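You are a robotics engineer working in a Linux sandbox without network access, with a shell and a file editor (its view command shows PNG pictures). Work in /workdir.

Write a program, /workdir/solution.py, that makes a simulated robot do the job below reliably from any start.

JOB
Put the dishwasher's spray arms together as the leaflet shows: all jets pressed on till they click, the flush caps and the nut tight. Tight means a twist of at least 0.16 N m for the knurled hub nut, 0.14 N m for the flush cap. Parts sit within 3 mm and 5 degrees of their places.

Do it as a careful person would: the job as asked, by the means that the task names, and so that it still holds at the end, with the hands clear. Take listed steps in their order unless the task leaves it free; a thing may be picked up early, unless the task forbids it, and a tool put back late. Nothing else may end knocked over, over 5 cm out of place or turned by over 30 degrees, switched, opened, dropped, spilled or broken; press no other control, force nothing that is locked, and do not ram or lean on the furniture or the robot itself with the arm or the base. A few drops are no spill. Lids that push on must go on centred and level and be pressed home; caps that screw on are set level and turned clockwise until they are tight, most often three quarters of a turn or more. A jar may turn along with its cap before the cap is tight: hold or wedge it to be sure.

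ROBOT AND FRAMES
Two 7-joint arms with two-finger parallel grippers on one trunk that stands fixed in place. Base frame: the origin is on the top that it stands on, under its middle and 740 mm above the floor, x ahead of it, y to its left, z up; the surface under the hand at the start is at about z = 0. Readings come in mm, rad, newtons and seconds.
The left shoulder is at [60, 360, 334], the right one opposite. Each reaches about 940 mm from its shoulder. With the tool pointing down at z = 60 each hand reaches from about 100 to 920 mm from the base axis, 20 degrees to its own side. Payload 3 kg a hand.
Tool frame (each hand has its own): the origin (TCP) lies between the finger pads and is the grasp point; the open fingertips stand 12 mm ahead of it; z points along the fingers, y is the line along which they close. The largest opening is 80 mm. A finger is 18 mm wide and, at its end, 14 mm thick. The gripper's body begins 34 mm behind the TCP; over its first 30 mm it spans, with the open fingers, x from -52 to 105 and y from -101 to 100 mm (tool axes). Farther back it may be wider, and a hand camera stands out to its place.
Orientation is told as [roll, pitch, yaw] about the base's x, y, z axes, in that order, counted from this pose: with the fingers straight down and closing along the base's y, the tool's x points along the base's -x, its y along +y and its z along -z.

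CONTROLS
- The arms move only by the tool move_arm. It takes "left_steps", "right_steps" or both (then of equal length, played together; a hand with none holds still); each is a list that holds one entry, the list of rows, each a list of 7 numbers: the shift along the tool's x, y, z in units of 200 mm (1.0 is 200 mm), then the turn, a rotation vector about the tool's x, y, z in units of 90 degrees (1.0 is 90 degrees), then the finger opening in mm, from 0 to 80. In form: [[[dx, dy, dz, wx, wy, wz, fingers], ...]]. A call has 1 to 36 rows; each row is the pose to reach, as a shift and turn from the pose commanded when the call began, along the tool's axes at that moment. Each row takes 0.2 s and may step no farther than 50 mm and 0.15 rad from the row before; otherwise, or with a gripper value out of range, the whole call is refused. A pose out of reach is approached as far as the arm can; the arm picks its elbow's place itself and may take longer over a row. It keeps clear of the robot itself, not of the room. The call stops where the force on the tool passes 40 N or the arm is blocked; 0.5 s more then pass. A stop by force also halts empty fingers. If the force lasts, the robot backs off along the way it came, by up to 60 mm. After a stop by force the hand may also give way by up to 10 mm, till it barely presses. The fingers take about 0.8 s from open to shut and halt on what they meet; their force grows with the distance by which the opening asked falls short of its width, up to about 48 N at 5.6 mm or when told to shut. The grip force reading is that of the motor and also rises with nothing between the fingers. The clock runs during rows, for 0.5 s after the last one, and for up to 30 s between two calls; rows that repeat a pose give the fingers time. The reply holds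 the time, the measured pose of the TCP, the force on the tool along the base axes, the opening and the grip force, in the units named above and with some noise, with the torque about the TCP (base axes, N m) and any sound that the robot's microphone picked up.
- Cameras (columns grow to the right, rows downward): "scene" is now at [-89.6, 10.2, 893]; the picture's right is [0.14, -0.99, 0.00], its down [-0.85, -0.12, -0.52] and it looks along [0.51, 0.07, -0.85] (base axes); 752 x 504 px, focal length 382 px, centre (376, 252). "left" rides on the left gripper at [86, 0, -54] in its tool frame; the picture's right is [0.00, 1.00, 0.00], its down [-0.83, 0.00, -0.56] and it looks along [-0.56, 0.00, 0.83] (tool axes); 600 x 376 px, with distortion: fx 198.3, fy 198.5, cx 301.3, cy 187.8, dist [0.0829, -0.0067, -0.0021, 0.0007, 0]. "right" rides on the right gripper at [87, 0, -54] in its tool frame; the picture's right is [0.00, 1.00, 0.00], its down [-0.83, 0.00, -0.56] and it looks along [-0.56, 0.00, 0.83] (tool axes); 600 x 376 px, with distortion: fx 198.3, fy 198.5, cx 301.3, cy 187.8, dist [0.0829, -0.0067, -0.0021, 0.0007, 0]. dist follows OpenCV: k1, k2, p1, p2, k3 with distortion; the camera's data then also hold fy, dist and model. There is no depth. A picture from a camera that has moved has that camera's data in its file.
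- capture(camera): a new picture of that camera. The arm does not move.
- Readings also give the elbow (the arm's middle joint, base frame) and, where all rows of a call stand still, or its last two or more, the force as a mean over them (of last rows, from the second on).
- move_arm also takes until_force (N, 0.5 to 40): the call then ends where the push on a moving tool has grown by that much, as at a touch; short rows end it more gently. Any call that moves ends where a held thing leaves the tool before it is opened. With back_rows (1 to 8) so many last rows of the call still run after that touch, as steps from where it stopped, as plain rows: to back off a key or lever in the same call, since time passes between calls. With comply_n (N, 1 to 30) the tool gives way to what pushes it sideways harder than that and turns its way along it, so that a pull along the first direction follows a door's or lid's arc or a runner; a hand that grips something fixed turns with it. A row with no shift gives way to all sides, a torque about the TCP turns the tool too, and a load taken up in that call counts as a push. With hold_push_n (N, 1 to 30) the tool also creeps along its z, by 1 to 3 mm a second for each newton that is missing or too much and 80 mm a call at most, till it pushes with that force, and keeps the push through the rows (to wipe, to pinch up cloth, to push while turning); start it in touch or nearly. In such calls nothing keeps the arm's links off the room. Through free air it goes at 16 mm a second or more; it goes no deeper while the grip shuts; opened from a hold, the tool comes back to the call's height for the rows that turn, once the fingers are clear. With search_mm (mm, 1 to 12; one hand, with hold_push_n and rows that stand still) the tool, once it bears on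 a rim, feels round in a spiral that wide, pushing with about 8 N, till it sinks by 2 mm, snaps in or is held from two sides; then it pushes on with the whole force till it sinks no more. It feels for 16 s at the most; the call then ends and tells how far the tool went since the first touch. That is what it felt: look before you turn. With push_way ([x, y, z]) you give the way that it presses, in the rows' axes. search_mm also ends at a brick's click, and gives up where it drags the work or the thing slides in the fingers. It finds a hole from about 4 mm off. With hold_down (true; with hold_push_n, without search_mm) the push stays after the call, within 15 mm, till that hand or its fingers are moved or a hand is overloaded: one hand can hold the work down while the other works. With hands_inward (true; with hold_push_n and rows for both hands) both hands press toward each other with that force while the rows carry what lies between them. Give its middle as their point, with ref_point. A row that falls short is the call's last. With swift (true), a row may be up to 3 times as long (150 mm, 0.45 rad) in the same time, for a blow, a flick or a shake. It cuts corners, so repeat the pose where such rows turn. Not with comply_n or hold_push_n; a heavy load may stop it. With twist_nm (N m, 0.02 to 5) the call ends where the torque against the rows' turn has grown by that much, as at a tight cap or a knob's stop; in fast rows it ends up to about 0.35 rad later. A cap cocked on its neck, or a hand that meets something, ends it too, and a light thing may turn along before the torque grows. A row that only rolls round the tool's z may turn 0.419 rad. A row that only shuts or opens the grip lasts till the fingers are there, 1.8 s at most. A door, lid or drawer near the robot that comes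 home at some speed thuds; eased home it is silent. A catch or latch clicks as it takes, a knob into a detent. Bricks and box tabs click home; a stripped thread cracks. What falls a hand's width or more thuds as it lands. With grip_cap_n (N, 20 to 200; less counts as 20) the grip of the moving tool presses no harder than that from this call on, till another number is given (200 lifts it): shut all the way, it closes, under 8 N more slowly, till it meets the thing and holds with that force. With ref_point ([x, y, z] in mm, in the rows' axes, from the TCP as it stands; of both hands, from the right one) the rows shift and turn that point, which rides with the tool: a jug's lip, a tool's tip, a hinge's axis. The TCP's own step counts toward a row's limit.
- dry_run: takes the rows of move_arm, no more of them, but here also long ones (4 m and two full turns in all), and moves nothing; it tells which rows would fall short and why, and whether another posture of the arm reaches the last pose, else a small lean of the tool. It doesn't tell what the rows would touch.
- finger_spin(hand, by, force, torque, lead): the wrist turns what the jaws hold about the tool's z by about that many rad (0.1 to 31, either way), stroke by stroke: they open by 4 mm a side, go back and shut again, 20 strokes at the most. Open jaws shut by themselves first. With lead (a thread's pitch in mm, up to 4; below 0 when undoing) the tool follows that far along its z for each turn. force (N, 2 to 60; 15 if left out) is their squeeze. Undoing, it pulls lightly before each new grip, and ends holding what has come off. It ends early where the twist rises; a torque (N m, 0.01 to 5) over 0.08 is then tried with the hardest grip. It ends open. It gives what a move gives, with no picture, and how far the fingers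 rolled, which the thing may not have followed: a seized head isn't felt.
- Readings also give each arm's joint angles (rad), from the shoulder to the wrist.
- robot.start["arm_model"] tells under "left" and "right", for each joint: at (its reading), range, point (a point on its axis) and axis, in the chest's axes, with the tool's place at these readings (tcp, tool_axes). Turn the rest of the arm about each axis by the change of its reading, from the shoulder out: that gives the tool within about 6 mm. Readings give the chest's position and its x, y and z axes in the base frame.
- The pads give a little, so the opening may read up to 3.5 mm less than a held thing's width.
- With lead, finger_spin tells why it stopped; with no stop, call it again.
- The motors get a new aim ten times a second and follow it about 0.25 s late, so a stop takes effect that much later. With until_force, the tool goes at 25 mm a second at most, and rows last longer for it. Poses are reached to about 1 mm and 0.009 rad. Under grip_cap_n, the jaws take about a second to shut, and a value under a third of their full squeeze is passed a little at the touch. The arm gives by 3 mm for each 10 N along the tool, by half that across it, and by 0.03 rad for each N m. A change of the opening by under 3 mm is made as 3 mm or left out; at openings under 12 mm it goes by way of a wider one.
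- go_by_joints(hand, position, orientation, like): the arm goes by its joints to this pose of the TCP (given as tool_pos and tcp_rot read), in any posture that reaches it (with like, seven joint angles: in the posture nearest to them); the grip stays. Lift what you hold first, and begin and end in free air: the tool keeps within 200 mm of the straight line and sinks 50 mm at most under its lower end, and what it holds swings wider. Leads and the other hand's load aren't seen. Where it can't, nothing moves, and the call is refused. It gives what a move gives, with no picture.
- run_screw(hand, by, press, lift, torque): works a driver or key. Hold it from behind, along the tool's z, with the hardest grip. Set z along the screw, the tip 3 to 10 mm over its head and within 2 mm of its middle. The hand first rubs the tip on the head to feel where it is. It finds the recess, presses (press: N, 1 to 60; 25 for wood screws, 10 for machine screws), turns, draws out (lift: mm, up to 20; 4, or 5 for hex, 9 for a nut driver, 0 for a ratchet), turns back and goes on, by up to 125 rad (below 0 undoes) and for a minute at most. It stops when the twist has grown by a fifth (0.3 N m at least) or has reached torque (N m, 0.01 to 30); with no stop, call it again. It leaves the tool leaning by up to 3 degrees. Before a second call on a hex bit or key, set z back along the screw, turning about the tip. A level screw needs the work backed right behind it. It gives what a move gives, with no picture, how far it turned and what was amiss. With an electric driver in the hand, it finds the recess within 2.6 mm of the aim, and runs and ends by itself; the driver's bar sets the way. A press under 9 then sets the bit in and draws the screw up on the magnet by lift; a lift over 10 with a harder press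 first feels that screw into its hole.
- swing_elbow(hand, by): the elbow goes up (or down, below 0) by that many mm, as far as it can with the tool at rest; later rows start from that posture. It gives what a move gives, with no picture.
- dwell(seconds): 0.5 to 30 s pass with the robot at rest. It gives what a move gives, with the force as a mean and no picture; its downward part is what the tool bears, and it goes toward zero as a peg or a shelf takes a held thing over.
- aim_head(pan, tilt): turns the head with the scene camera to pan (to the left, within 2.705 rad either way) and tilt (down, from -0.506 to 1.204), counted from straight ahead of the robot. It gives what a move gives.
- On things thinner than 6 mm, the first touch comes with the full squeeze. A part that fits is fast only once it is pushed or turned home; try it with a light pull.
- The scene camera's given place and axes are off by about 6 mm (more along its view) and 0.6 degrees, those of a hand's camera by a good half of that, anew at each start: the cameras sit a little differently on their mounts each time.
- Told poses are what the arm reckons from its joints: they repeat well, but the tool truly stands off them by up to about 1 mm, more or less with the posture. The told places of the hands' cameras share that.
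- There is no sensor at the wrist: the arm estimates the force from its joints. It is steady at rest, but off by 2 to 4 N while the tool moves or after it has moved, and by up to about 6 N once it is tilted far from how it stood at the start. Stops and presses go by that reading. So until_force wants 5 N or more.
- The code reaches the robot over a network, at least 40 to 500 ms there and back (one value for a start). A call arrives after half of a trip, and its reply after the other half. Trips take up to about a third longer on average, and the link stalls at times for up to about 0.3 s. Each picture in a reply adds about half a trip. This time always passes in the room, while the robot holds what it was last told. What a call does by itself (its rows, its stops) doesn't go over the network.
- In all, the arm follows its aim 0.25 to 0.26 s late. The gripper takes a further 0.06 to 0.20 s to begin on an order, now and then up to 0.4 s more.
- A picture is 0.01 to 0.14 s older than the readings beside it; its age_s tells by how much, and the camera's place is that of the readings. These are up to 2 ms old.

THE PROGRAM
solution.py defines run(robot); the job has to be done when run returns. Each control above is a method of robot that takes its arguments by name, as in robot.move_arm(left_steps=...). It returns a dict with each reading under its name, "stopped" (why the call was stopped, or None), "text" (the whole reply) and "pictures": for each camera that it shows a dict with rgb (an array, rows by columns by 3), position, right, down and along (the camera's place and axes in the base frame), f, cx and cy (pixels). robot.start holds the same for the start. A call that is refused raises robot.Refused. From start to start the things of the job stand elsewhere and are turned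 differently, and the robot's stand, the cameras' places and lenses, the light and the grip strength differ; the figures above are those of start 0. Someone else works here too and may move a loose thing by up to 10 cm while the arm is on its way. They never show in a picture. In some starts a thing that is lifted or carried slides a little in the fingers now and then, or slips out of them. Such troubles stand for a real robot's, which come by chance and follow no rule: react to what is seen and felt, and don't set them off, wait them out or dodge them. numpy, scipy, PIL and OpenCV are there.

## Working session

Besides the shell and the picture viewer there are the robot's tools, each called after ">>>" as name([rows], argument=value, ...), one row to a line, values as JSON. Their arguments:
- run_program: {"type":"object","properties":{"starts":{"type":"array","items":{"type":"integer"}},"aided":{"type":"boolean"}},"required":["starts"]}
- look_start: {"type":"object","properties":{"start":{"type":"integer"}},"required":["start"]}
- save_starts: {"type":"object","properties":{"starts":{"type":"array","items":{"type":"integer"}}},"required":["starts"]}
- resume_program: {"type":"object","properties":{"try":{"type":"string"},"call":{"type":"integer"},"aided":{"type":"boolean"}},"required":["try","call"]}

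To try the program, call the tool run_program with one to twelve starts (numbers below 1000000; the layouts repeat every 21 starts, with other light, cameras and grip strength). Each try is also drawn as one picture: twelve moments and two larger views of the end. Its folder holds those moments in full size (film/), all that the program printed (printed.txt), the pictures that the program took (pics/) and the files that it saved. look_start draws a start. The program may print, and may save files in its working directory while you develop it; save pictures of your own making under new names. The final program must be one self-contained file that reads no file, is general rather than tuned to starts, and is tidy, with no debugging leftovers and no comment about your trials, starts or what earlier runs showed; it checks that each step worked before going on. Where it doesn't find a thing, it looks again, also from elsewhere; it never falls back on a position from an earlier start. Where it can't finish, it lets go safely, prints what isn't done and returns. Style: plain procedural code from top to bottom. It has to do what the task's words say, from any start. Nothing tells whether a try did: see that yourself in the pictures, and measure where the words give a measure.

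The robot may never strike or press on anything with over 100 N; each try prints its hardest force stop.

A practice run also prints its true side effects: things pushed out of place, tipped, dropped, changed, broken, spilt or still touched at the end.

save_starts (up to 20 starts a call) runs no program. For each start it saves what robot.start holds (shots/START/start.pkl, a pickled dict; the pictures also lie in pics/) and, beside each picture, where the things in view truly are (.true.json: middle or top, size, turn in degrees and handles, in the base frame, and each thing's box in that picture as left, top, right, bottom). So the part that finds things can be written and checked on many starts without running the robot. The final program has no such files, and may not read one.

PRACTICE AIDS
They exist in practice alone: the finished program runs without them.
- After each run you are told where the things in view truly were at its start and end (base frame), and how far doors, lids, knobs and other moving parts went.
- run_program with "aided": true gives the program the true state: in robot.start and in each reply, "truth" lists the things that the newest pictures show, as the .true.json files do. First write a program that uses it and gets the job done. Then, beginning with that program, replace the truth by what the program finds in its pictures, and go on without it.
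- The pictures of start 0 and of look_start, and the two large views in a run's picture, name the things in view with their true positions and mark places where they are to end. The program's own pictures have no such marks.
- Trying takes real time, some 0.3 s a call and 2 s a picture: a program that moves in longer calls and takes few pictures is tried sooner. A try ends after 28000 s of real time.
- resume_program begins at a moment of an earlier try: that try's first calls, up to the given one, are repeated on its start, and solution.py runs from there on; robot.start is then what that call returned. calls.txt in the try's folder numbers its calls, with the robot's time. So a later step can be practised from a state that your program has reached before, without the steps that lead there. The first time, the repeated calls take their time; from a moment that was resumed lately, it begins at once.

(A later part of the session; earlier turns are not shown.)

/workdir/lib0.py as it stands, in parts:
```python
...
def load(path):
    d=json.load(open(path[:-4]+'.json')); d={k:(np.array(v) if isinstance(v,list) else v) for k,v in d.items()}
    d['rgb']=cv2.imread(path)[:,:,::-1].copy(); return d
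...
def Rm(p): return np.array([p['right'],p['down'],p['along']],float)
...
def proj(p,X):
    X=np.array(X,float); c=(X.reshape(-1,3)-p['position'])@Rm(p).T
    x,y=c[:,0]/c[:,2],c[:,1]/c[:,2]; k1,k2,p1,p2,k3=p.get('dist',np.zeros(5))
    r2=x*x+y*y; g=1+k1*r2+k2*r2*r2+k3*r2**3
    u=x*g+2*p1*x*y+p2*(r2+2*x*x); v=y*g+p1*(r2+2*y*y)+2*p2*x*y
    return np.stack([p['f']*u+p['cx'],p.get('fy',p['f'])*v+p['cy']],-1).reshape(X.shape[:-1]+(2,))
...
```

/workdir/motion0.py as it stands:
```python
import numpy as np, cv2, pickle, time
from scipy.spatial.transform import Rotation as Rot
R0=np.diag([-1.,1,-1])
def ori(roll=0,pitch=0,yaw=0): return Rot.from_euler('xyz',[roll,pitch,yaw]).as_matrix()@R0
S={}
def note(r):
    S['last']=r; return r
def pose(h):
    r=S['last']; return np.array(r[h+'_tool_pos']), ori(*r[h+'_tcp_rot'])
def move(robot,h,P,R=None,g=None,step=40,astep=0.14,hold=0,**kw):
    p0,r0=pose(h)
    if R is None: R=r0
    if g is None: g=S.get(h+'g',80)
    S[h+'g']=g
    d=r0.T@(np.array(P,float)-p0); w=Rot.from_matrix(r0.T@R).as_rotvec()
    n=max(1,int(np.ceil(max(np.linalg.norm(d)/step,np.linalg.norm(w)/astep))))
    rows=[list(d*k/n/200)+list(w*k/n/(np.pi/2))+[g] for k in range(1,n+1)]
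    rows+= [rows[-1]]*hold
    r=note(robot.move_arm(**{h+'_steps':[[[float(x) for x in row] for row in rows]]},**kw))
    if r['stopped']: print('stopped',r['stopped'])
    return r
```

>>> run_program(starts=[0])

```text
start 0: the program ran to its end; ended at 149 s after 155 calls; force stops 0; side effects: none; picture: runs/003_start0/film.png
truly, at the start (base frame, mm): wash arm middle [482.0, 114.0, 34.0], turned -88.0 degrees; hub seal middle [365.0, -265.0, 14.0], turned -89.0 degrees; rinse arm middle [476.0, -186.0, 15.0], turned -89.0 degrees; bearing washer middle [419.0, -264.0, 14.0], turned -89.0 degrees; knurled hub nut middle [477.0, -263.0, 11.0], turned -89.0 degrees; blue wash jet middle [338.0, 523.0, 13.0], turned -88.0 degrees; blue wash jet middle [350.0, 369.0, 9.0], turned 54.0 degrees; blue wash jet middle [396.0, 525.0, 13.0], turned -88.0 degrees; blue wash jet middle [502.0, 450.0, 13.0], turned 107.0 degrees; blue wash jet middle [453.0, 527.0, 13.0], turned -88.0 degrees; blue wash jet middle [519.0, 371.0, 9.0], turned -4.0 degrees; flush cap middle [537.0, -263.0, 11.0], turned -89.0 degrees; flush cap middle [595.0, -262.0, 11.0], turned -89.0 degrees; red rinse jet middle [510.0, 529.0, 13.0], turned -88.0 degrees; white rinse jet middle [584.0, 314.0, 9.0], turned 49.0 degrees; white rinse jet middle [568.0, 531.0, 13.0], turned -88.0 degrees
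truly, at the end (base frame, mm): wash arm middle [482.0, 114.0, 34.0], turned -88.0 degrees; hub seal middle [365.0, -265.0, 14.0], turned -89.0 degrees; rinse arm middle [476.0, -186.0, 15.0], turned -89.0 degrees; bearing washer middle [419.0, -264.0, 14.0], turned -89.0 degrees; knurled hub nut middle [477.0, -263.0, 11.0], turned -89.0 degrees; blue wash jet middle [338.0, 523.0, 13.0], turned -88.0 degrees; blue wash jet middle [350.0, 369.0, 9.0], turned 54.0 degrees; blue wash jet middle [396.0, 525.0, 13.0], turned -88.0 degrees; blue wash jet middle [502.0, 450.0, 13.0], turned 107.0 degrees; blue wash jet middle [453.0, 527.0, 13.0], turned -88.0 degrees; blue wash jet middle [519.0, 371.0, 9.0], turned -4.0 degrees; flush cap middle [537.0, -263.0, 11.0], turned -89.0 degrees; flush cap middle [595.0, -262.0, 11.0], turned -89.0 degrees; red rinse jet middle [510.0, 529.0, 13.0], turned -88.0 degrees; white rinse jet middle [584.0, 314.0, 9.0], turned 49.0 degrees; white rinse jet middle [568.0, 531.0, 13.0], turned -88.0 degrees
1. ]
right 1 [-0.38  0.5  -0.35] [0.  0.4 0. ]
right 0 [ 0.51 -0.57 -0.1 ] [ 1.3 -1.5 -3.3]
right 1 [-0.59  0.33 -0.4 ] [0.2 2.8 1.7]
right 0 [ 0.02 -1.    0.45] [-1.7  0.4 -1. ]
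right 1 [0.82 0.9  0.35] [-1.7 -1.6  1. ]
right 0 [ 0.08 -0.68 -0.21] [ 1.1 -6.9  2.8]
right 1 [ 0.18  0.52 -0.31] [0.6 3.5 2.3]
left 0 [ 0.3 -0.3 -0.5] [-2.  0. -2.]
left 1 [ 0.3 -0.2  0. ] [-2. -4. -2.]
left 0 [-0.18  0.6   0.13] [0.9 5.4 3.5]
left 1 [-0.38  0.6   0.23] [ 1.7 -3.6  2. ]
left 0 [0.1  0.08 0.5 ] [-0.2 -3.6 -6.8]
left 1 [ 0.5  -0.02 -0.6 ] [-0.8  5.3  3.2]
left 0 [-0.18 -0.9   0.47] [4.3 0.6 3.5]
left 1 [-0.48  0.1  -0.73] [-6.1  1.6  1.5]
left 0 [-0.1  -0.18  0.6 ] [ 6.8  1.8 -0.2]
left 1 [ 0.7   0.22 -0.1 ] [-0.  -8.1 -0.2]
(0.3, 0, 0) [ 1.1 -0.   0.1] [-0. -2. -0.]
(0.3, 0, 0) [-0.1 -0.2  0. ] [0. 2. 0.]
(0, 0.3, 0) [0. 0. 0.] [0. 0. 0.]
(0, 0.3, 0) [0. 0. 0.] [0. 0. 0.]
(-0.5, -0.5, 0) [0. 0. 0.] [0. 0. 0.]
(1, 0, 0) [0. 0. 0.] [0. 0. 0.]
(0, 1, 0) [ 0.3  1.  -0.1] [0. 0. 0.]
(0, 0, 1) [-0.3 -0.2  0.7] [0. 0. 0.]
(-1, 0, 0) [0.1 0.1 0.4] [0. 0. 0.]
(0, 0, 0) [0. 0. 0.] [0. 0. 0.]
(0, 0, 0) [0. 0. 0.] [0. 0. 0.]
t: 148.8
left_tool_pos: [449.3, 451.3, 148.7]
left_tcp_rot: [-0.003, -0.003, -0.002]
left_wrist_force: [-0.8, -0.6, 1.0]
left_mean force: [-0.84, -0.58, 1.02]
left_torque: [0.01, -0.24, 0.07]
left_gripper_width: 0.0
left_gripper_force: 37.2
left_joint angles: [1.733, 0.211, -1.892, 2.714, 0.414, 0.529, -0.529]
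left_elbow: [130.9, 307.1, 648.0]
right_tool_pos: [456.3, -295.0, 89.3]
right_tcp_rot: [0.004, -0.523, 1.222]
right_wrist_force: [-2.2, -1.3, 0.0]
right_mean force: [-2.12, -1.42, -0.01]
right_torque: [0.07, -0.23, -0.16]
right_gripper_width: 80.0
right_gripper_force: 0.0
right_joint angles: [0.267, 0.133, -0.141, 2.669, 1.414, 0.487, -2.424]
right_elbow: [182.0, -339.0, 636.1]
left joints allow a turn about the tool's z of: [3.316, -3.142]
chest position: [0.1, -0.1, 334.0]
chest axes: [[1.0, 0.0, 0.0], [0.0, 1.0, 0.0], [0.0, 0.0, 1.0]]
head pan, tilt: [0.145, 1.026]
dict_keys(['stopped', 'text', 't', 'left_tool_pos', 'left_tcp_rot', 'left_wrist_force', 'left_mean force', 'left_torque', 'left_gripper_width', 'left_gripper_force', 'left_joint angles', 'left_elbow', 'right_tool_pos', 'right_tcp_rot', 'right_wrist_force', 'right_mean force', 'right_torque', 'right_gripper_width', 'right_gripper_force', 'right_joint angles', 'right_elbow', "left joints allow a turn about the tool's z of", 'chest position', 'chest axes', 'head pan, tilt', 'pictures'])
```

```bash
cd /workdir; ls runs/003_start0; head -70 runs/003_start0/printed.txt | awk 'NR<=24'; cat > geo2.py <<'EOF'
from lib0 import *
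from scipy.optimize import least_squares
from scipy.spatial.transform import Rotation as Rot
from scipy.ndimage import map_coordinates, gaussian_filter1d
R0=np.diag([-1.,1,-1])
def ori(roll=0,pitch=0,yaw=0): return Rot.from_euler('xyz',[roll,pitch,yaw]).as_matrix()@R0
log=pickle.load(open('runs/003_start0/log.pkl','rb'))
def samp(p,X,g):
    m=proj(p,X); return map_coordinates(g,[m[...,1],m[...,0]],order=1,cval=np.nan)
def dot(p,c,r,search=8):
    g=np.log(p['rgb'].astype('f4').mean(2)+8)
    s=0.25; a=np.arange(-search-r-2,search+r+2.01,s); X,Y=np.meshgrid(a,a,indexing='ij')
    im=samp(p,np.stack([X+c[0],Y+c[1],0*X+c[2]],-1),g).astype('f4')
    if np.isnan(im).any(): return None
    b=np.arange(-r-2,r+2.01,s); rr=np.hypot(*np.meshgrid(b,b)); k=np.where(rr<r,-1./(rr<r).sum(),(rr<r+1.8)/((rr>=r)&(rr<r+1.8)).sum()).astype('f4')
    sc=cv2.matchTemplate(im,k,cv2.TM_CCORR); i,j=np.unravel_index(sc.argmax(),sc.shape)
    if sc.max()<0.4: return None
    c=np.array([c[0]-search+i*s,c[1]-search+j*s,c[2]])
    th=np.arange(36)*np.pi/18; u=np.c_[np.cos(th),np.sin(th),0*th]; t=np.arange(max(0,r-2.5),r+2.2,0.05)
    gl=p['rgb'].astype('f4').mean(2)
    for _ in range(3):
        pr=samp(p,c+u[:,None]*t[None,:,None],gl)
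        lo=np.median(pr[:,0]); hi=np.percentile(pr.max(1),15); thr=(lo+hi)/2
        e=t[np.argmax(pr>thr,1)]; ok=(pr>thr).any(1)
        A=np.c_[u[:,:2],np.ones(36)]; w=np.linalg.lstsq(A[ok],e[ok],rcond=None)[0]; c[:2]+=w[:2]
    return c,w[2],np.std(A[ok]@w-e[ok])
if __name__=='__main__':
    ax=np.array([-np.sin(np.radians(2)),np.cos(np.radians(2)),0])
    S=[-202,-150,-110,-70,70,110,150,202]
    obs=[]
    for n,(h,r) in enumerate(log[:32]):
        p=r['pictures'][h]; T=np.array(r[h+'_tool_pos']); R=ori(*r[h+'_tcp_rot'])
        row=[]
        for i,s in enumerate(S):
            c=np.array([482,114,27 if abs(s)<200 else 30])+ax*s
            uv=proj(p,c)
            if not(15<uv[0]<585 and 10<uv[1]<240) or (c-p['position'])@p['along']<30: continue
            d=dot(p,c,2.8 if abs(s)<200 else 7.5)
            if d is None or d[2]>0.35: continue
            obs.append((h,n,i,proj(p,d[0]))); row.append((i,round(d[1],2),round(d[2],2)))
        print(n,h,(R.T@(p['position']-T)).round(1),[(a,float(b),float(c)) for a,b,c in row])
    def cam(p,x):
        M=Rm(p); q=dict(p); q['position']=p['position']+x[:3]@M; M2=Rot.from_rotvec(x[3:6]/1000).as_matrix()@M
        q['right'],q['down'],q['along']=M2
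        if len(x)>6: q['f']=p['f']+x[6]; q['fy']=p['fy']+x[6]; q['cx']=p['cx']+x[7]; q['cy']=p['cy']+x[8]
        return q
    for h in('left','right'):
      for nc in (6,9):
        o=[a for a in obs if a[0]==h]
        def res(x): return np.concatenate([proj(cam(log[n][1]['pictures'][h],x[:nc]),x[nc+3*i:nc+3+3*i])-uv for _,n,i,uv in o])
        x0=np.r_[np.zeros(nc),np.concatenate([np.array([482,114,27])+ax*s for s in S])]
        s=least_squares(res,x0,loss='soft_l1',f_scale=0.3); print(h,s.x[:nc].round(2),'rms',np.sqrt(np.mean(s.fun**2)).round(3),np.median(abs(s.fun)).round(3))
        X=s.x[nc:].reshape(-1,3); print(np.c_[X,(X-X.mean(0))@ax].round(2), X.mean(0).round(2))
        np.save(f'cal0_{h}{nc}.npy',s.x[:nc])
EOF
python3 geo2.py
```

```text
calls.txt
film
film.png
log.pkl
pics
printed.txt
solution.py
left 0 [ 0.2 -0.4  0.3] [ 2.  2. -0.]
left 1 [ 0.5  0.5 -0.3] [0. 2. 0.]
left 0 [ 0.4 -0.4  0.6] [-0. -2. -2.]
left 1 [-0.2 -0.1  0. ] [-0. -4. -2.]
left 0 [-0.79  0.29 -0.6 ] [-3.5 -3.5  0.4]
left 1 [0.61 0.29 0.6 ] [5.6 7.1 3.4]
left 0 [-0.3   0.04  0.2 ] [-2.  -0.3  0.3]
left 1 [-0.3  -0.06  0.3 ] [-2.  -0.4  3.3]
left 0 [ 0.52 -0.5  -0.63] [-2.6 -1.6 -2.5]
left 1 [-0.18 -0.3  -0.53] [ 3.5  0.4 -4. ]
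left 0 [0.11 0.31 0.7 ] [-4.9 -2.1  3.6]
left 1 [ 0.01  0.21 -0.4 ] [ 4.2 -1.4  1.6]
left 0 [-0.2   0.06  0.1 ] [ 0.   0.  -1.3]
left 1 [-0.2  -0.04  0.  ] [ 0.   0.  -1.3]
left 0 [ 0.2  -0.09 -0.04] [-0.3  5.  -2. ]
left 1 [ 0.    0.11 -0.14] [-0.3 -4.   2. ]
left 0 [-0.1  -0.21  0.36] [ 0.3  2.  -2. ]
left 1 [-0.2  -0.11  0.36] [ 3.3  3.  -3. ]
left 0 [ 0.24 -0.3   0.02] [-6.6  0.   2.6]
left 1 [0.24 0.2  0.12] [ 2.8 -1.9  3. ]
left 0 [-0.26  0.   -0.6 ] [ 0.   0.1 -2. ]
left 1 [0.44 0.1  0.2 ] [ 0.   0.1 -2. ]
left 0 [-0.48  0.3  -0.33] [ 4.3 -1.6  2.5]
left 1 [ 0.12 -0.4  -0.03] [-4.3  1.4  4.5]Traceback (most recent call last):
  File "/workdir/geo2.py", line 32, in <module>
    p=r['pictures'][h]; T=np.array(r[h+'_tool_pos']); R=ori(*r[h+'_tcp_rot'])
                                   ~^^^^^^^^^^^^^^^
KeyError: 'left_tool_pos'
```

```bash
cd /workdir; python3 - <<'EOF'
import pickle
log=pickle.load(open('runs/003_start0/log.pkl','rb')); print({k:v for k,v in log[0][1].items() if k!='pictures'})
EOF
sed -i "s/; T=np.array(r\[h+'_tool_pos'\]); R=ori(\*r\[h+'_tcp_rot'\])//; s/(R.T@(p\['position'\]-T)).round(1),//" geo2.py; python3 geo2.py
```

```text
{'stopped': None, 'text': 'taken', 'taken': ''}
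0 left [(2, 2.74, 0.14), (3, 2.74, 0.13), (4, 2.63, 0.12), (5, 2.78, 0.12), (6, 2.52, 0.06), (7, 7.38, 0.09)]
1 left [(3, 2.84, 0.12), (4, 2.74, 0.11), (5, 2.73, 0.07), (6, 2.55, 0.04), (7, 7.37, 0.1)]
2 left [(4, 2.4, 0.06), (5, 2.6, 0.05), (6, 2.67, 0.05), (7, 7.65, 0.07)]
3 left [(4, 2.22, 0.08), (5, 2.55, 0.08), (6, 2.56, 0.04), (7, 7.68, 0.08)]
4 left [(3, 2.73, 0.04), (4, 2.5, 0.03), (5, 2.41, 0.05), (6, 2.2, 0.06), (7, 7.43, 0.07)]
5 left [(4, 2.55, 0.06), (5, 2.23, 0.07), (6, 2.04, 0.04)]
6 left [(4, 2.28, 0.03), (5, 2.11, 0.05), (6, 1.92, 0.05)]
7 left [(4, 2.74, 0.09), (5, 2.45, 0.06), (6, 2.33, 0.07), (7, 7.22, 0.09)]
8 left [(3, 2.34, 0.17), (4, 2.68, 0.14), (5, 2.74, 0.09), (6, 2.74, 0.06), (7, 7.87, 0.11)]
9 left [(2, 2.42, 0.13), (3, 2.51, 0.2), (4, 2.47, 0.09), (5, 2.61, 0.07), (6, 2.41, 0.11), (7, 7.38, 0.22)]
10 left [(1, 2.44, 0.16), (2, 2.59, 0.22), (3, 2.42, 0.15), (4, 2.46, 0.07), (5, 2.49, 0.08), (6, 2.46, 0.1)]
11 left [(0, 7.61, 0.07), (1, 2.61, 0.04), (2, 2.6, 0.05), (3, 2.62, 0.08), (4, 2.2, 0.04), (5, 2.24, 0.04), (6, 2.33, 0.05)]
12 left [(3, 2.42, 0.1), (4, 2.64, 0.04)]
13 left [(1, 2.92, 0.11), (2, 2.82, 0.09), (3, 2.85, 0.11), (4, 2.5, 0.06), (5, 2.29, 0.04), (6, 2.37, 0.04)]
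14 left [(1, 2.26, 0.25), (2, 2.21, 0.16), (4, 2.43, 0.1), (5, 2.37, 0.1), (7, 7.27, 0.15)]
15 left [(1, 2.87, 0.06), (2, 2.88, 0.05), (3, 2.8, 0.06), (4, 2.42, 0.04), (5, 2.48, 0.05)]
16 right [(0, 8.25, 0.1), (1, 2.97, 0.09), (2, 3.06, 0.09), (3, 2.9, 0.11), (4, 2.72, 0.07), (5, 2.75, 0.05)]
17 right [(0, 8.19, 0.18), (1, 3.08, 0.08), (2, 3.06, 0.05), (3, 2.92, 0.07)]
18 right [(1, 3.0, 0.06), (2, 2.87, 0.06), (3, 3.02, 0.05)]
19 right [(1, 2.67, 0.15), (2, 2.85, 0.07), (3, 2.9, 0.05)]
20 right [(0, 7.86, 0.1), (1, 2.79, 0.04), (2, 2.82, 0.07), (3, 2.71, 0.05), (4, 2.71, 0.05)]
21 right [(0, 8.17, 0.13), (1, 2.82, 0.07), (2, 2.67, 0.04), (3, 2.57, 0.12)]
22 right [(0, 7.94, 0.1), (1, 2.68, 0.06), (2, 2.56, 0.1), (3, 2.41, 0.13)]
23 right [(0, 8.27, 0.13), (1, 3.04, 0.05), (2, 2.85, 0.06), (3, 2.62, 0.08), (4, 2.42, 0.14), (5, 2.61, 0.18), (6, 2.61, 0.15)]
24 right [(0, 8.23, 0.15), (1, 3.04, 0.12), (2, 3.24, 0.17), (3, 3.04, 0.06)]
25 right [(0, 8.56, 0.24), (1, 2.94, 0.12), (2, 2.96, 0.09), (3, 2.88, 0.08), (4, 2.92, 0.11)]
26 right [(1, 2.78, 0.18), (2, 3.01, 0.19), (3, 2.76, 0.08), (4, 2.91, 0.09), (5, 2.82, 0.06), (6, 2.86, 0.09)]
27 right [(0, 7.78, 0.12), (1, 2.84, 0.05), (2, 2.78, 0.06), (3, 2.8, 0.05), (4, 2.69, 0.06), (5, 2.62, 0.07), (6, 2.62, 0.06)]
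28 right [(2, 3.1, 0.12), (3, 3.06, 0.1), (4, 2.42, 0.11)]
29 right [(1, 3.08, 0.08), (2, 2.97, 0.07), (3, 3.04, 0.08), (4, 2.91, 0.05), (5, 2.76, 0.06), (6, 2.75, 0.06)]
30 right [(0, 8.38, 0.24), (1, 2.64, 0.13), (2, 2.54, 0.14), (3, 2.58, 0.17), (4, 2.72, 0.15), (5, 2.75, 0.09), (6, 2.73, 0.11), (7, 8.09, 0.17)]
31 right [(1, 2.92, 0.08), (2, 2.92, 0.09), (3, 2.91, 0.05), (4, 2.74, 0.05), (5, 2.81, 0.07), (6, 2.78, 0.05)]
left [ 0.47 -0.34 -6.86  3.87 -3.14 -3.3 ] rms 0.182 0.09
[[ 4.8973e+02 -9.2960e+01  2.9920e+01 -2.0553e+02]
 [ 4.8803e+02 -4.2330e+01  2.6220e+01 -1.5486e+02]
 [ 4.8630e+02 -1.0000e-01  2.6390e+01 -1.1260e+02]
 [ 4.8444e+02  4.2090e+01  2.6710e+01 -7.0370e+01]
 [ 4.7876e+02  1.8212e+02  2.6760e+01  6.9770e+01]
 [ 4.7700e+02  2.2414e+02  2.6760e+01  1.1182e+02]
 [ 4.7531e+02  2.6617e+02  2.6770e+01  1.5389e+02]
 [ 4.7315e+02  3.2012e+02  2.7860e+01  2.0788e+02]] [481.59 112.41  27.17]
left [ 0.13 -0.36 -7.13  5.32 -2.67 -3.5   0.29 -0.51  0.3 ] rms 0.171 0.081
[[ 4.8286e+02 -2.6360e+01  8.5810e+01 -1.4707e+02]
 [ 4.8792e+02 -4.2350e+01  2.6310e+01 -1.6322e+02]
 [ 4.8617e+02 -6.0000e-02  2.6520e+01 -1.2090e+02]
 [ 4.8436e+02  4.2060e+01  2.6780e+01 -7.8750e+01]
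 [ 4.7877e+02  1.8211e+02  2.6690e+01  6.1420e+01]
 [ 4.7702e+02  2.2414e+02  2.6680e+01  1.0349e+02]
 [ 4.7531e+02  2.6616e+02  2.6730e+01  1.4554e+02]
 [ 4.7311e+02  3.2008e+02  2.7880e+01  1.9950e+02]] [480.69 120.72  34.18]
right [-3.5  -0.13 -6.67 -5.44 -1.55  8.5 ] rms 0.253 0.118
[[ 490.18  -94.37   28.88 -208.47]
 [ 487.91  -40.53   27.95 -154.58]
 [ 486.15    1.42   27.93 -112.59]
 [ 484.4    43.41   27.89  -70.56]
 [ 478.51  183.29   27.94   69.44]
 [ 476.82  225.43   27.94  111.61]
 [ 475.13  267.68   27.76  153.89]
 [ 476.41  325.13   24.83  211.26]] [481.94 113.93  27.64]
right [-3.88 -0.13 -6.76 -4.86 -0.78  8.22  0.21 -0.61  0.06] rms 0.243 0.102
[[ 490.21  -94.38   28.93 -195.34]
 [ 487.89  -40.52   28.03 -141.43]
 [ 486.14    1.44   27.99  -99.44]
 [ 484.4    43.4    27.94  -57.44]
 [ 478.63  183.23   27.88   82.51]
 [ 476.99  225.37   27.84  124.68]
 [ 475.31  267.57   27.67  166.91]
 [ 376.36  216.73  133.41  119.55]] [469.49 100.35  41.21]
```

```bash
cd /workdir; cat > geo3.py <<'EOF'
from geo2 import *
def cam(p,x):
    M=Rm(p); q=dict(p); q['position']=p['position']+x[:3]@M; q['right'],q['down'],q['along']=Rot.from_rotvec(x[3:6]/1000).as_matrix()@M; return q
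pics=[cam(r['pictures'][h],np.load(f'cal0_{h}6.npy')) for h,r in log]
def top(p,c,z,half,s):
    a=np.arange(half,-half,-s); X,Y=np.meshgrid(a+c[0],a+c[1],indexing='ij')
    m=proj(p,np.stack([X,Y,0*X+z],-1)).astype('f4')
    return cv2.remap(p['rgb'],m[...,0],m[...,1],cv2.INTER_CUBIC)
def circ(ids,c,r,sign,w=2.5):
    x=np.r_[c,r].astype(float); th=np.arange(72)*np.pi/36; u=np.c_[np.cos(th),np.sin(th),0*th]
    for it in range(5):
        t=np.arange(-w,w,0.05); E=[]
        for n in ids:
            p=pics[n]; g=p['rgb'].astype('f4').mean(2); X=x[:3]+u[:,None]*(x[3]+t)[None,:,None]
            uv=proj(p,X[:,len(t)//2]); ok=(uv[:,0]>3)&(uv[:,0]<596)&(uv[:,1]>3)&(uv[:,1]<245)
            pr=np.nan_to_num(samp(p,X,g)); d=gaussian_filter1d(pr,8,axis=1,order=1,mode='nearest')*20; d=d*sign if sign else abs(d)
            k=d.argmax(1); ok&=(d.max(1)>3)&(k>2)&(k<len(t)-3)
            if ok.sum()>5: E.append((p,proj(p,X[np.arange(72),k][ok])))
        def res(x): return np.concatenate([np.linalg.norm(onz(p,uv,x[2])[:,:2]-x[:2],axis=1)-x[3] for p,uv in E])
        s=least_squares(res,x,loss='cauchy',f_scale=0.2); x=s.x; w=max(1.0,w*0.7)
    return x.round(2),np.median(abs(s.fun)).round(2),len(E)
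if __name__=='__main__':
    W=range(16,32); T=range(32,40); J=range(40,45)
    print('hub',circ(W,[482,114,24],42,1,4))
    print('hub foot',circ(W,[482,114,0],42,1,4))
    print('seal',circ(T,[365,-265,16],17.5,1),circ(T,[365,-265,16],9,0))
    print('washer',circ(T,[419,-264,16],15,-1),circ(T,[419,-264,16],8.5,1))
    print('nut',circ(T,[477,-263,18],16.5,0),circ(T,[477,-263,18],4,1))
    print('cap',circ(T,[537,-263,18],15,1))
    print('rinse hub',circ(T,[476,-186,26],20,0),circ(T,[476,-186,26],8.5,1))
    for s in (-126,-72,72,126): print('rn',s,circ(T,[476+s,-186+s*.017,27],2.7,1))
    for c in ([502,450,21],[510,529,21],[568,531,21],[519,371,17],[453,527,21]): print('jet',c,circ(J,c,2.2,1,2))
    ims=[]
    for n in (16,17,23,24,25,26,28,29):
        p=pics[n]; uv=proj(p,[482,114,35]); x0,y0=int(uv[0])-70,int(uv[1])-70
        M=np.array([[3,0,-3*x0],[0,3,-3*y0]],float); im=cv2.warpAffine(p['rgb'],M,(420,420),flags=cv2.INTER_CUBIC); im=(255*(im/im.max())**.7).astype('u1')
        for z in range(20,71,10):
            q=(proj(p,[481.9,113.9,z])-[x0,y0])*3; cv2.circle(im,tuple(q.astype(int)),2,(255,0,0),-1)
        cv2.putText(im,f'{n} {x0} {y0}',(3,14),0,0.5,(255,255,0),1); ims.append(im)
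    cv2.imwrite('v/a.png',np.vstack([np.hstack(ims[:4]),np.hstack(ims[4:])])[:,:,::-1])
    ims=[cv2.resize(pics[n]['rgb'][200:376,180:420],None,fx=2.3,fy=2.3,interpolation=cv2.INTER_CUBIC) for n in (45,46,47)]
    cv2.imwrite('v/b.png',np.hstack(ims)[:,:,::-1])
EOF
python3 geo3.py
```

```text
hub (array([481.36, 113.34,  26.8 ,  41.92]), np.float64(0.18), 15)
hub foot (array([479.54, 113.19,   2.79,  40.33]), np.float64(0.24), 15)
seal (array([ 363.81, -264.97,   15.95,   17.69]), np.float64(0.18), 7) (array([ 363.88, -264.95,   15.58,    8.46]), np.float64(0.21), 6)
washer (array([ 417.82, -264.33,   16.31,   14.99]), np.float64(0.1), 8) (array([ 417.81, -264.28,   15.53,    8.34]), np.float64(0.14), 8)
nut (array([ 476.05, -263.75,   17.49,   16.56]), np.float64(0.29), 6) (array([ 475.73, -263.64,   18.35,    4.27]), np.float64(0.15), 6)
cap (array([ 536.47, -263.13,   18.16,   14.38]), np.float64(0.31), 6)
rinse hub (array([ 474.84, -186.46,   20.28,   19.88]), np.float64(0.17), 5) (array([ 475.14, -185.3 ,   25.91,    7.99]), np.float64(0.11), 5)
rn -126 (array([ 350.81, -187.92,   27.46,    2.81]), np.float64(0.11), 5)
rn -72 (array([ 402.94, -187.26,   27.53,    2.85]), np.float64(0.1), 5)
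rn 72 (array([ 547.01, -185.64,   27.56,    2.88]), np.float64(0.17), 4)
rn 126 (array([ 599.28, -184.85,   27.14,    3.34]), np.float64(0.16), 2)
jet [502, 450, 21] (array([501.55, 448.44,  21.26,   2.28]), np.float64(0.06), 5)
jet [510, 529, 21] (array([510.19, 527.66,  21.25,   2.32]), np.float64(0.05), 5)
jet [568, 531, 21] (array([567.75, 529.82,  21.04,   2.25]), np.float64(0.09), 2)
jet [519, 371, 17] (array([518.24, 370.27,  17.69,   2.33]), np.float64(0.1), 3)
jet [453, 527, 21] (array([452.83, 525.58,  21.37,   2.35]), np.float64(0.1), 5)
```

View /workdir/v/a.png

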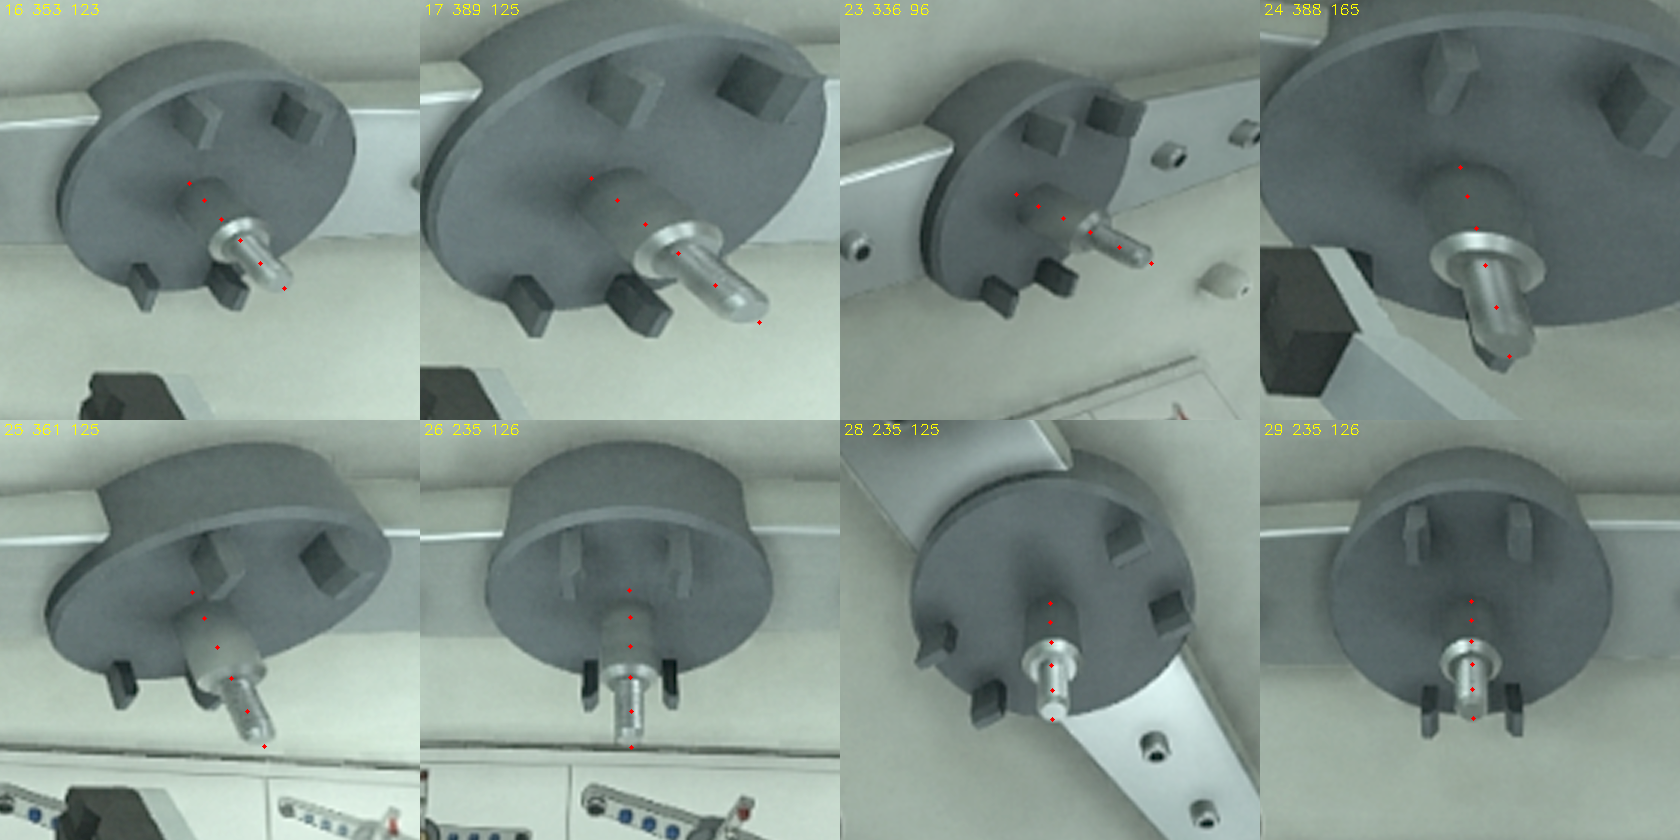

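View /workdir/v/b.png

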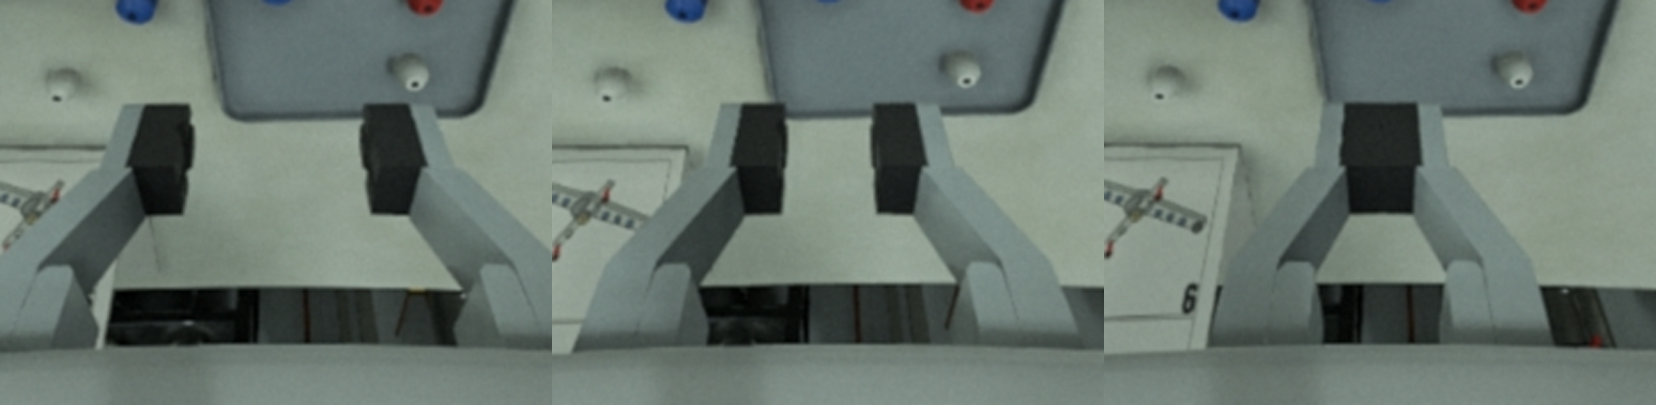

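```bash
cd /workdir; cat >> motion0.py <<'EOF'
def show(tag,h):
    r=S['last']; extra={k:v for k,v in r.items() if k not in KNOWN and not k.startswith(('left','right')) and v is not None}
    print(f"{tag:14s} t={r['t']} {h} p={r[h+'_tool_pos']} r={r[h+'_tcp_rot']} F={r[h+'_wrist_force']} T={r[h+'_torque']} w={r[h+'_gripper_width']} gf={r[h+'_gripper_force']}",extra)
KNOWN={'text','t','chest position','chest axes','head pan, tilt','pictures','truth'}
def exact(robot,h,P,R=None,g=None,tol=0.45,n=4):
    for k in range(n):
        move(robot,h,P,R,g)
        if np.linalg.norm((pose(h)[0]-P)[:2])<tol: break
def rows(robot,h,rs,**kw):
    S[h+'g']=rs[-1][6]
    rs=[[r[0]/200,r[1]/200,r[2]/200,r[3]/(np.pi/2),r[4]/(np.pi/2),r[5]/(np.pi/2),r[6]] for r in rs]
    return note(robot.move_arm(**{h+'_steps':[[[float(x) for x in r] for r in rs]]},**kw))
def down(robot,h,d,n=1,**kw):
    g=S[h+'g']; return rows(robot,h,[[0,0,d*k/n,0,0,0,g] for k in range(1,n+1)],**kw)
def grip(robot,h,g,**kw): return rows(robot,h,[[0,0,0,0,0,0,g]],**kw)
def truth(robot,h,names):
    r=robot.capture(camera=h)
    for t in r.get('truth',[]):
        if any(n in t['name'] for n in names): print('   ',t['name'],t['centre'],t['yaw'],t['tilt'],t['foot_top_z'])
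EOF
cat motion0.py > solution.py; cat >> solution.py <<'EOF'
def run(robot):
    note(robot.start); h='left'
    move(robot,'right',[450,-250,250])
    jets=[(501.55,448.44,4),(452.83,525.58,4),(518.24,370.27,0)]
    nips=[(478.76,182.12),(477.0,224.14),(475.31,266.17)]
    for k,(j,n) in enumerate(zip(jets,nips)):
        R=ori(0,0,np.radians(0))
        move(robot,h,[j[0],j[1],90],R,g=36)
        exact(robot,h,np.array([j[0],j[1],j[2]+14.5]),R); show('at jet',h)
        robot.capture(camera=h)
        grip(robot,h,0); show('shut',h)
        robot.capture(camera=h)
        move(robot,h,[j[0],j[1],90],R)
        R=ori(0,0,np.radians(-88))
        move(robot,h,[n[0],n[1],90],R); robot.capture(camera=h)
        exact(robot,h,np.array([n[0],n[1]+(1.5 if k==2 else 0),46]),R); show('over',h)
        robot.capture(camera=h)
        if k==0:
            for i in range(20):
                r=down(robot,h,1); show('down',h)
                if r[h+'_wrist_force'][2]>33 or r['stopped']: break
        elif k==1:
            r=down(robot,h,20,10,until_force=6); show('touch',h)
            r=down(robot,h,0,12,hold_push_n=25); show('push',h); print(r['text'])
        else:
            r=down(robot,h,0,12,hold_push_n=25,search_mm=3); show('search',h); print(r['text'])
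        truth(robot,h,['blue','wash arm'])
        p=pose(h)[0]
        grip(robot,h,36); show('open',h)
        move(robot,h,[p[0],p[1],90]); truth(robot,h,['blue','wash arm'])
EOF
```

```text
(no output)
```

>>> run_program(starts=[0], aided=true)

```text
start 0: the program ran to its end; ended at 70 s after 76 calls; force stops 0; side effects: none; picture: runs/004_start0/film.png
truly, at the start (base frame, mm): wash arm middle [482.0, 114.0, 34.0], turned -88.0 degrees; hub seal middle [365.0, -265.0, 14.0], turned -89.0 degrees; rinse arm middle [476.0, -186.0, 15.0], turned -89.0 degrees; bearing washer middle [419.0, -264.0, 14.0], turned -89.0 degrees; knurled hub nut middle [477.0, -263.0, 11.0], turned -89.0 degrees; blue wash jet middle [338.0, 523.0, 13.0], turned -88.0 degrees; blue wash jet middle [350.0, 369.0, 9.0], turned 54.0 degrees; blue wash jet middle [396.0, 525.0, 13.0], turned -88.0 degrees; blue wash jet middle [502.0, 450.0, 13.0], turned 107.0 degrees; blue wash jet middle [453.0, 527.0, 13.0], turned -88.0 degrees; blue wash jet middle [519.0, 371.0, 9.0], turned -4.0 degrees; flush cap middle [537.0, -263.0, 11.0], turned -89.0 degrees; flush cap middle [595.0, -262.0, 11.0], turned -89.0 degrees; red rinse jet middle [510.0, 529.0, 13.0], turned -88.0 degrees; white rinse jet middle [584.0, 314.0, 9.0], turned 49.0 degrees; white rinse jet middle [568.0, 531.0, 13.0], turned -88.0 degrees
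truly, at the end (base frame, mm): wash arm middle [482.0, 113.0, 34.0], turned -87.0 degrees; hub seal middle [365.0, -265.0, 14.0], turned -89.0 degrees; rinse arm middle [476.0, -186.0, 15.0], turned -89.0 degrees; bearing washer middle [419.0, -264.0, 14.0], turned -89.0 degrees; knurled hub nut middle [477.0, -263.0, 11.0], turned -89.0 degrees; blue wash jet middle [338.0, 523.0, 13.0], turned -88.0 degrees; blue wash jet middle [350.0, 369.0, 9.0], turned 54.0 degrees; blue wash jet middle [396.0, 525.0, 13.0], turned -88.0 degrees; blue wash jet middle [478.0, 183.0, 29.0], turned 20.0 degrees; blue wash jet middle [476.0, 225.0, 30.0], turned -171.0 degrees; blue wash jet middle [474.0, 267.0, 29.0], turned -93.0 degrees; flush cap middle [537.0, -263.0, 11.0], turned -89.0 degrees; flush cap middle [595.0, -262.0, 11.0], turned -89.0 degrees; red rinse jet middle [510.0, 529.0, 13.0], turned -88.0 degrees; white rinse jet middle [584.0, 314.0, 9.0], turned 49.0 degrees; white rinse jet middle [568.0, 531.0, 13.0], turned -88.0 degrees
       t=68.4 left p=[475.0, 267.2, 33.8] r=[0.005, -0.002, -1.532] F=[-1.5, 0.1, 1.7] T=[0.0, -0.15, 0.02] w=19.8 gf=47.9 {'stopped': 'stopped in row 12 (left hand): it sank and bears again, or is held from two sides; the commanded pose is now the measured one', 'the left tool went since the first touch': [-0.6, -0.3, -6.6], 'heard': 'snap', 'stopped in row 12 (left hand)': 'it sank and bears again, or is held from two sides; the commanded pose is now the measured one'}
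t: 68.4
left_tool_pos: [475.0, 267.2, 33.8]
left_tcp_rot: [0.005, -0.002, -1.532]
left_wrist_force: [-1.5, 0.1, 1.7]
left_mean force: [-3.32, 0.34, 8.23]
left_torque: [0.0, -0.15, 0.02]
left_gripper_width: 19.8
left_gripper_force: 47.9
left_joint angles: [-0.023, 0.358, 0.175, 2.601, -0.323, 0.192, -1.073]
left_elbow: [247.0, 349.9, 602.0]
right_tool_pos: [449.9, -249.5, 249.9]
right_tcp_rot: [0.0, 0.0, 0.0]
right_wrist_force: [1.0, -1.5, 1.1]
right_mean force: [0.63, -0.84, 0.85]
right_torque: [0.28, 0.18, -0.06]
right_gripper_width: 80.0
right_gripper_force: 0.0
right_joint angles: [0.305, -0.314, -0.03, 2.639, -0.012, 0.815, 0.286]
right_elbow: [43.0, -368.0, 659.9]
left joints allow a turn about the tool's z of: [3.142, -4.189]
the left tool went since the first touch: [-0.6, -0.3, -6.6]
chest position: [0.1, -0.1, 334.0]
chest axes: [[1.0, 0.0, 0.0], [0.0, 1.0, 0.0], [0.0, 0.0, 1.0]]
head pan, tilt: [0.145, 1.026]
heard: snap
stopped in row 12 (left hand): it sank and bears again, or is held from two sides; the commanded pose is now the measured one
    wash arm [482.0, 113.0, 34.0] -88.0 0 [0.0, 68.0]
    blue wash jet [338.0, 523.0, 13.0] -88.0 0 [4.0, 21.0]
    blue wash jet [350.0, 369.0, 9.0] 54.0 0 [0.0, 17.0]
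    blue wash jet [396.0, 525.0, 13.0] -88.0 0 [4.0, 21.0]
    blue wash jet [479.0, 183.0, 29.0] 20.0 0 [20.0, 37.0]
    blue wash jet [477.0, 225.0, 30.0] -171.0 0 [21.0, 38.0]
    blue wash jet [476.0, 267.0, 29.0] -93.0 0 [20.0, 37.0]
open           t=69.4 left p=[475.0, 267.1, 33.7] r=[0.005, -0.002, -1.532] F=[-1.4, -0.2, 0.7] T=[-0.04, -0.24, 0.0] w=35.8 gf=0.0 {}
    wash arm [482.0, 113.0, 34.0] -87.0 0 [0.0, 68.0]
    blue wash jet [338.0, 523.0, 13.0] -88.0 0 [4.0, 21.0]
    blue wash jet [350.0, 369.0, 9.0] 54.0 0 [0.0, 17.0]
    blue wash jet [396.0, 525.0, 13.0] -88.0 0 [4.0, 21.0]
    blue wash jet [478.0, 183.0, 29.0] 20.0 0 [20.0, 37.0]
    blue wash jet [476.0, 225.0, 30.0] -171.0 0 [21.0, 38.0]
    blue wash jet [474.0, 267.0, 29.0] -93.0 0 [20.0, 37.0]
```

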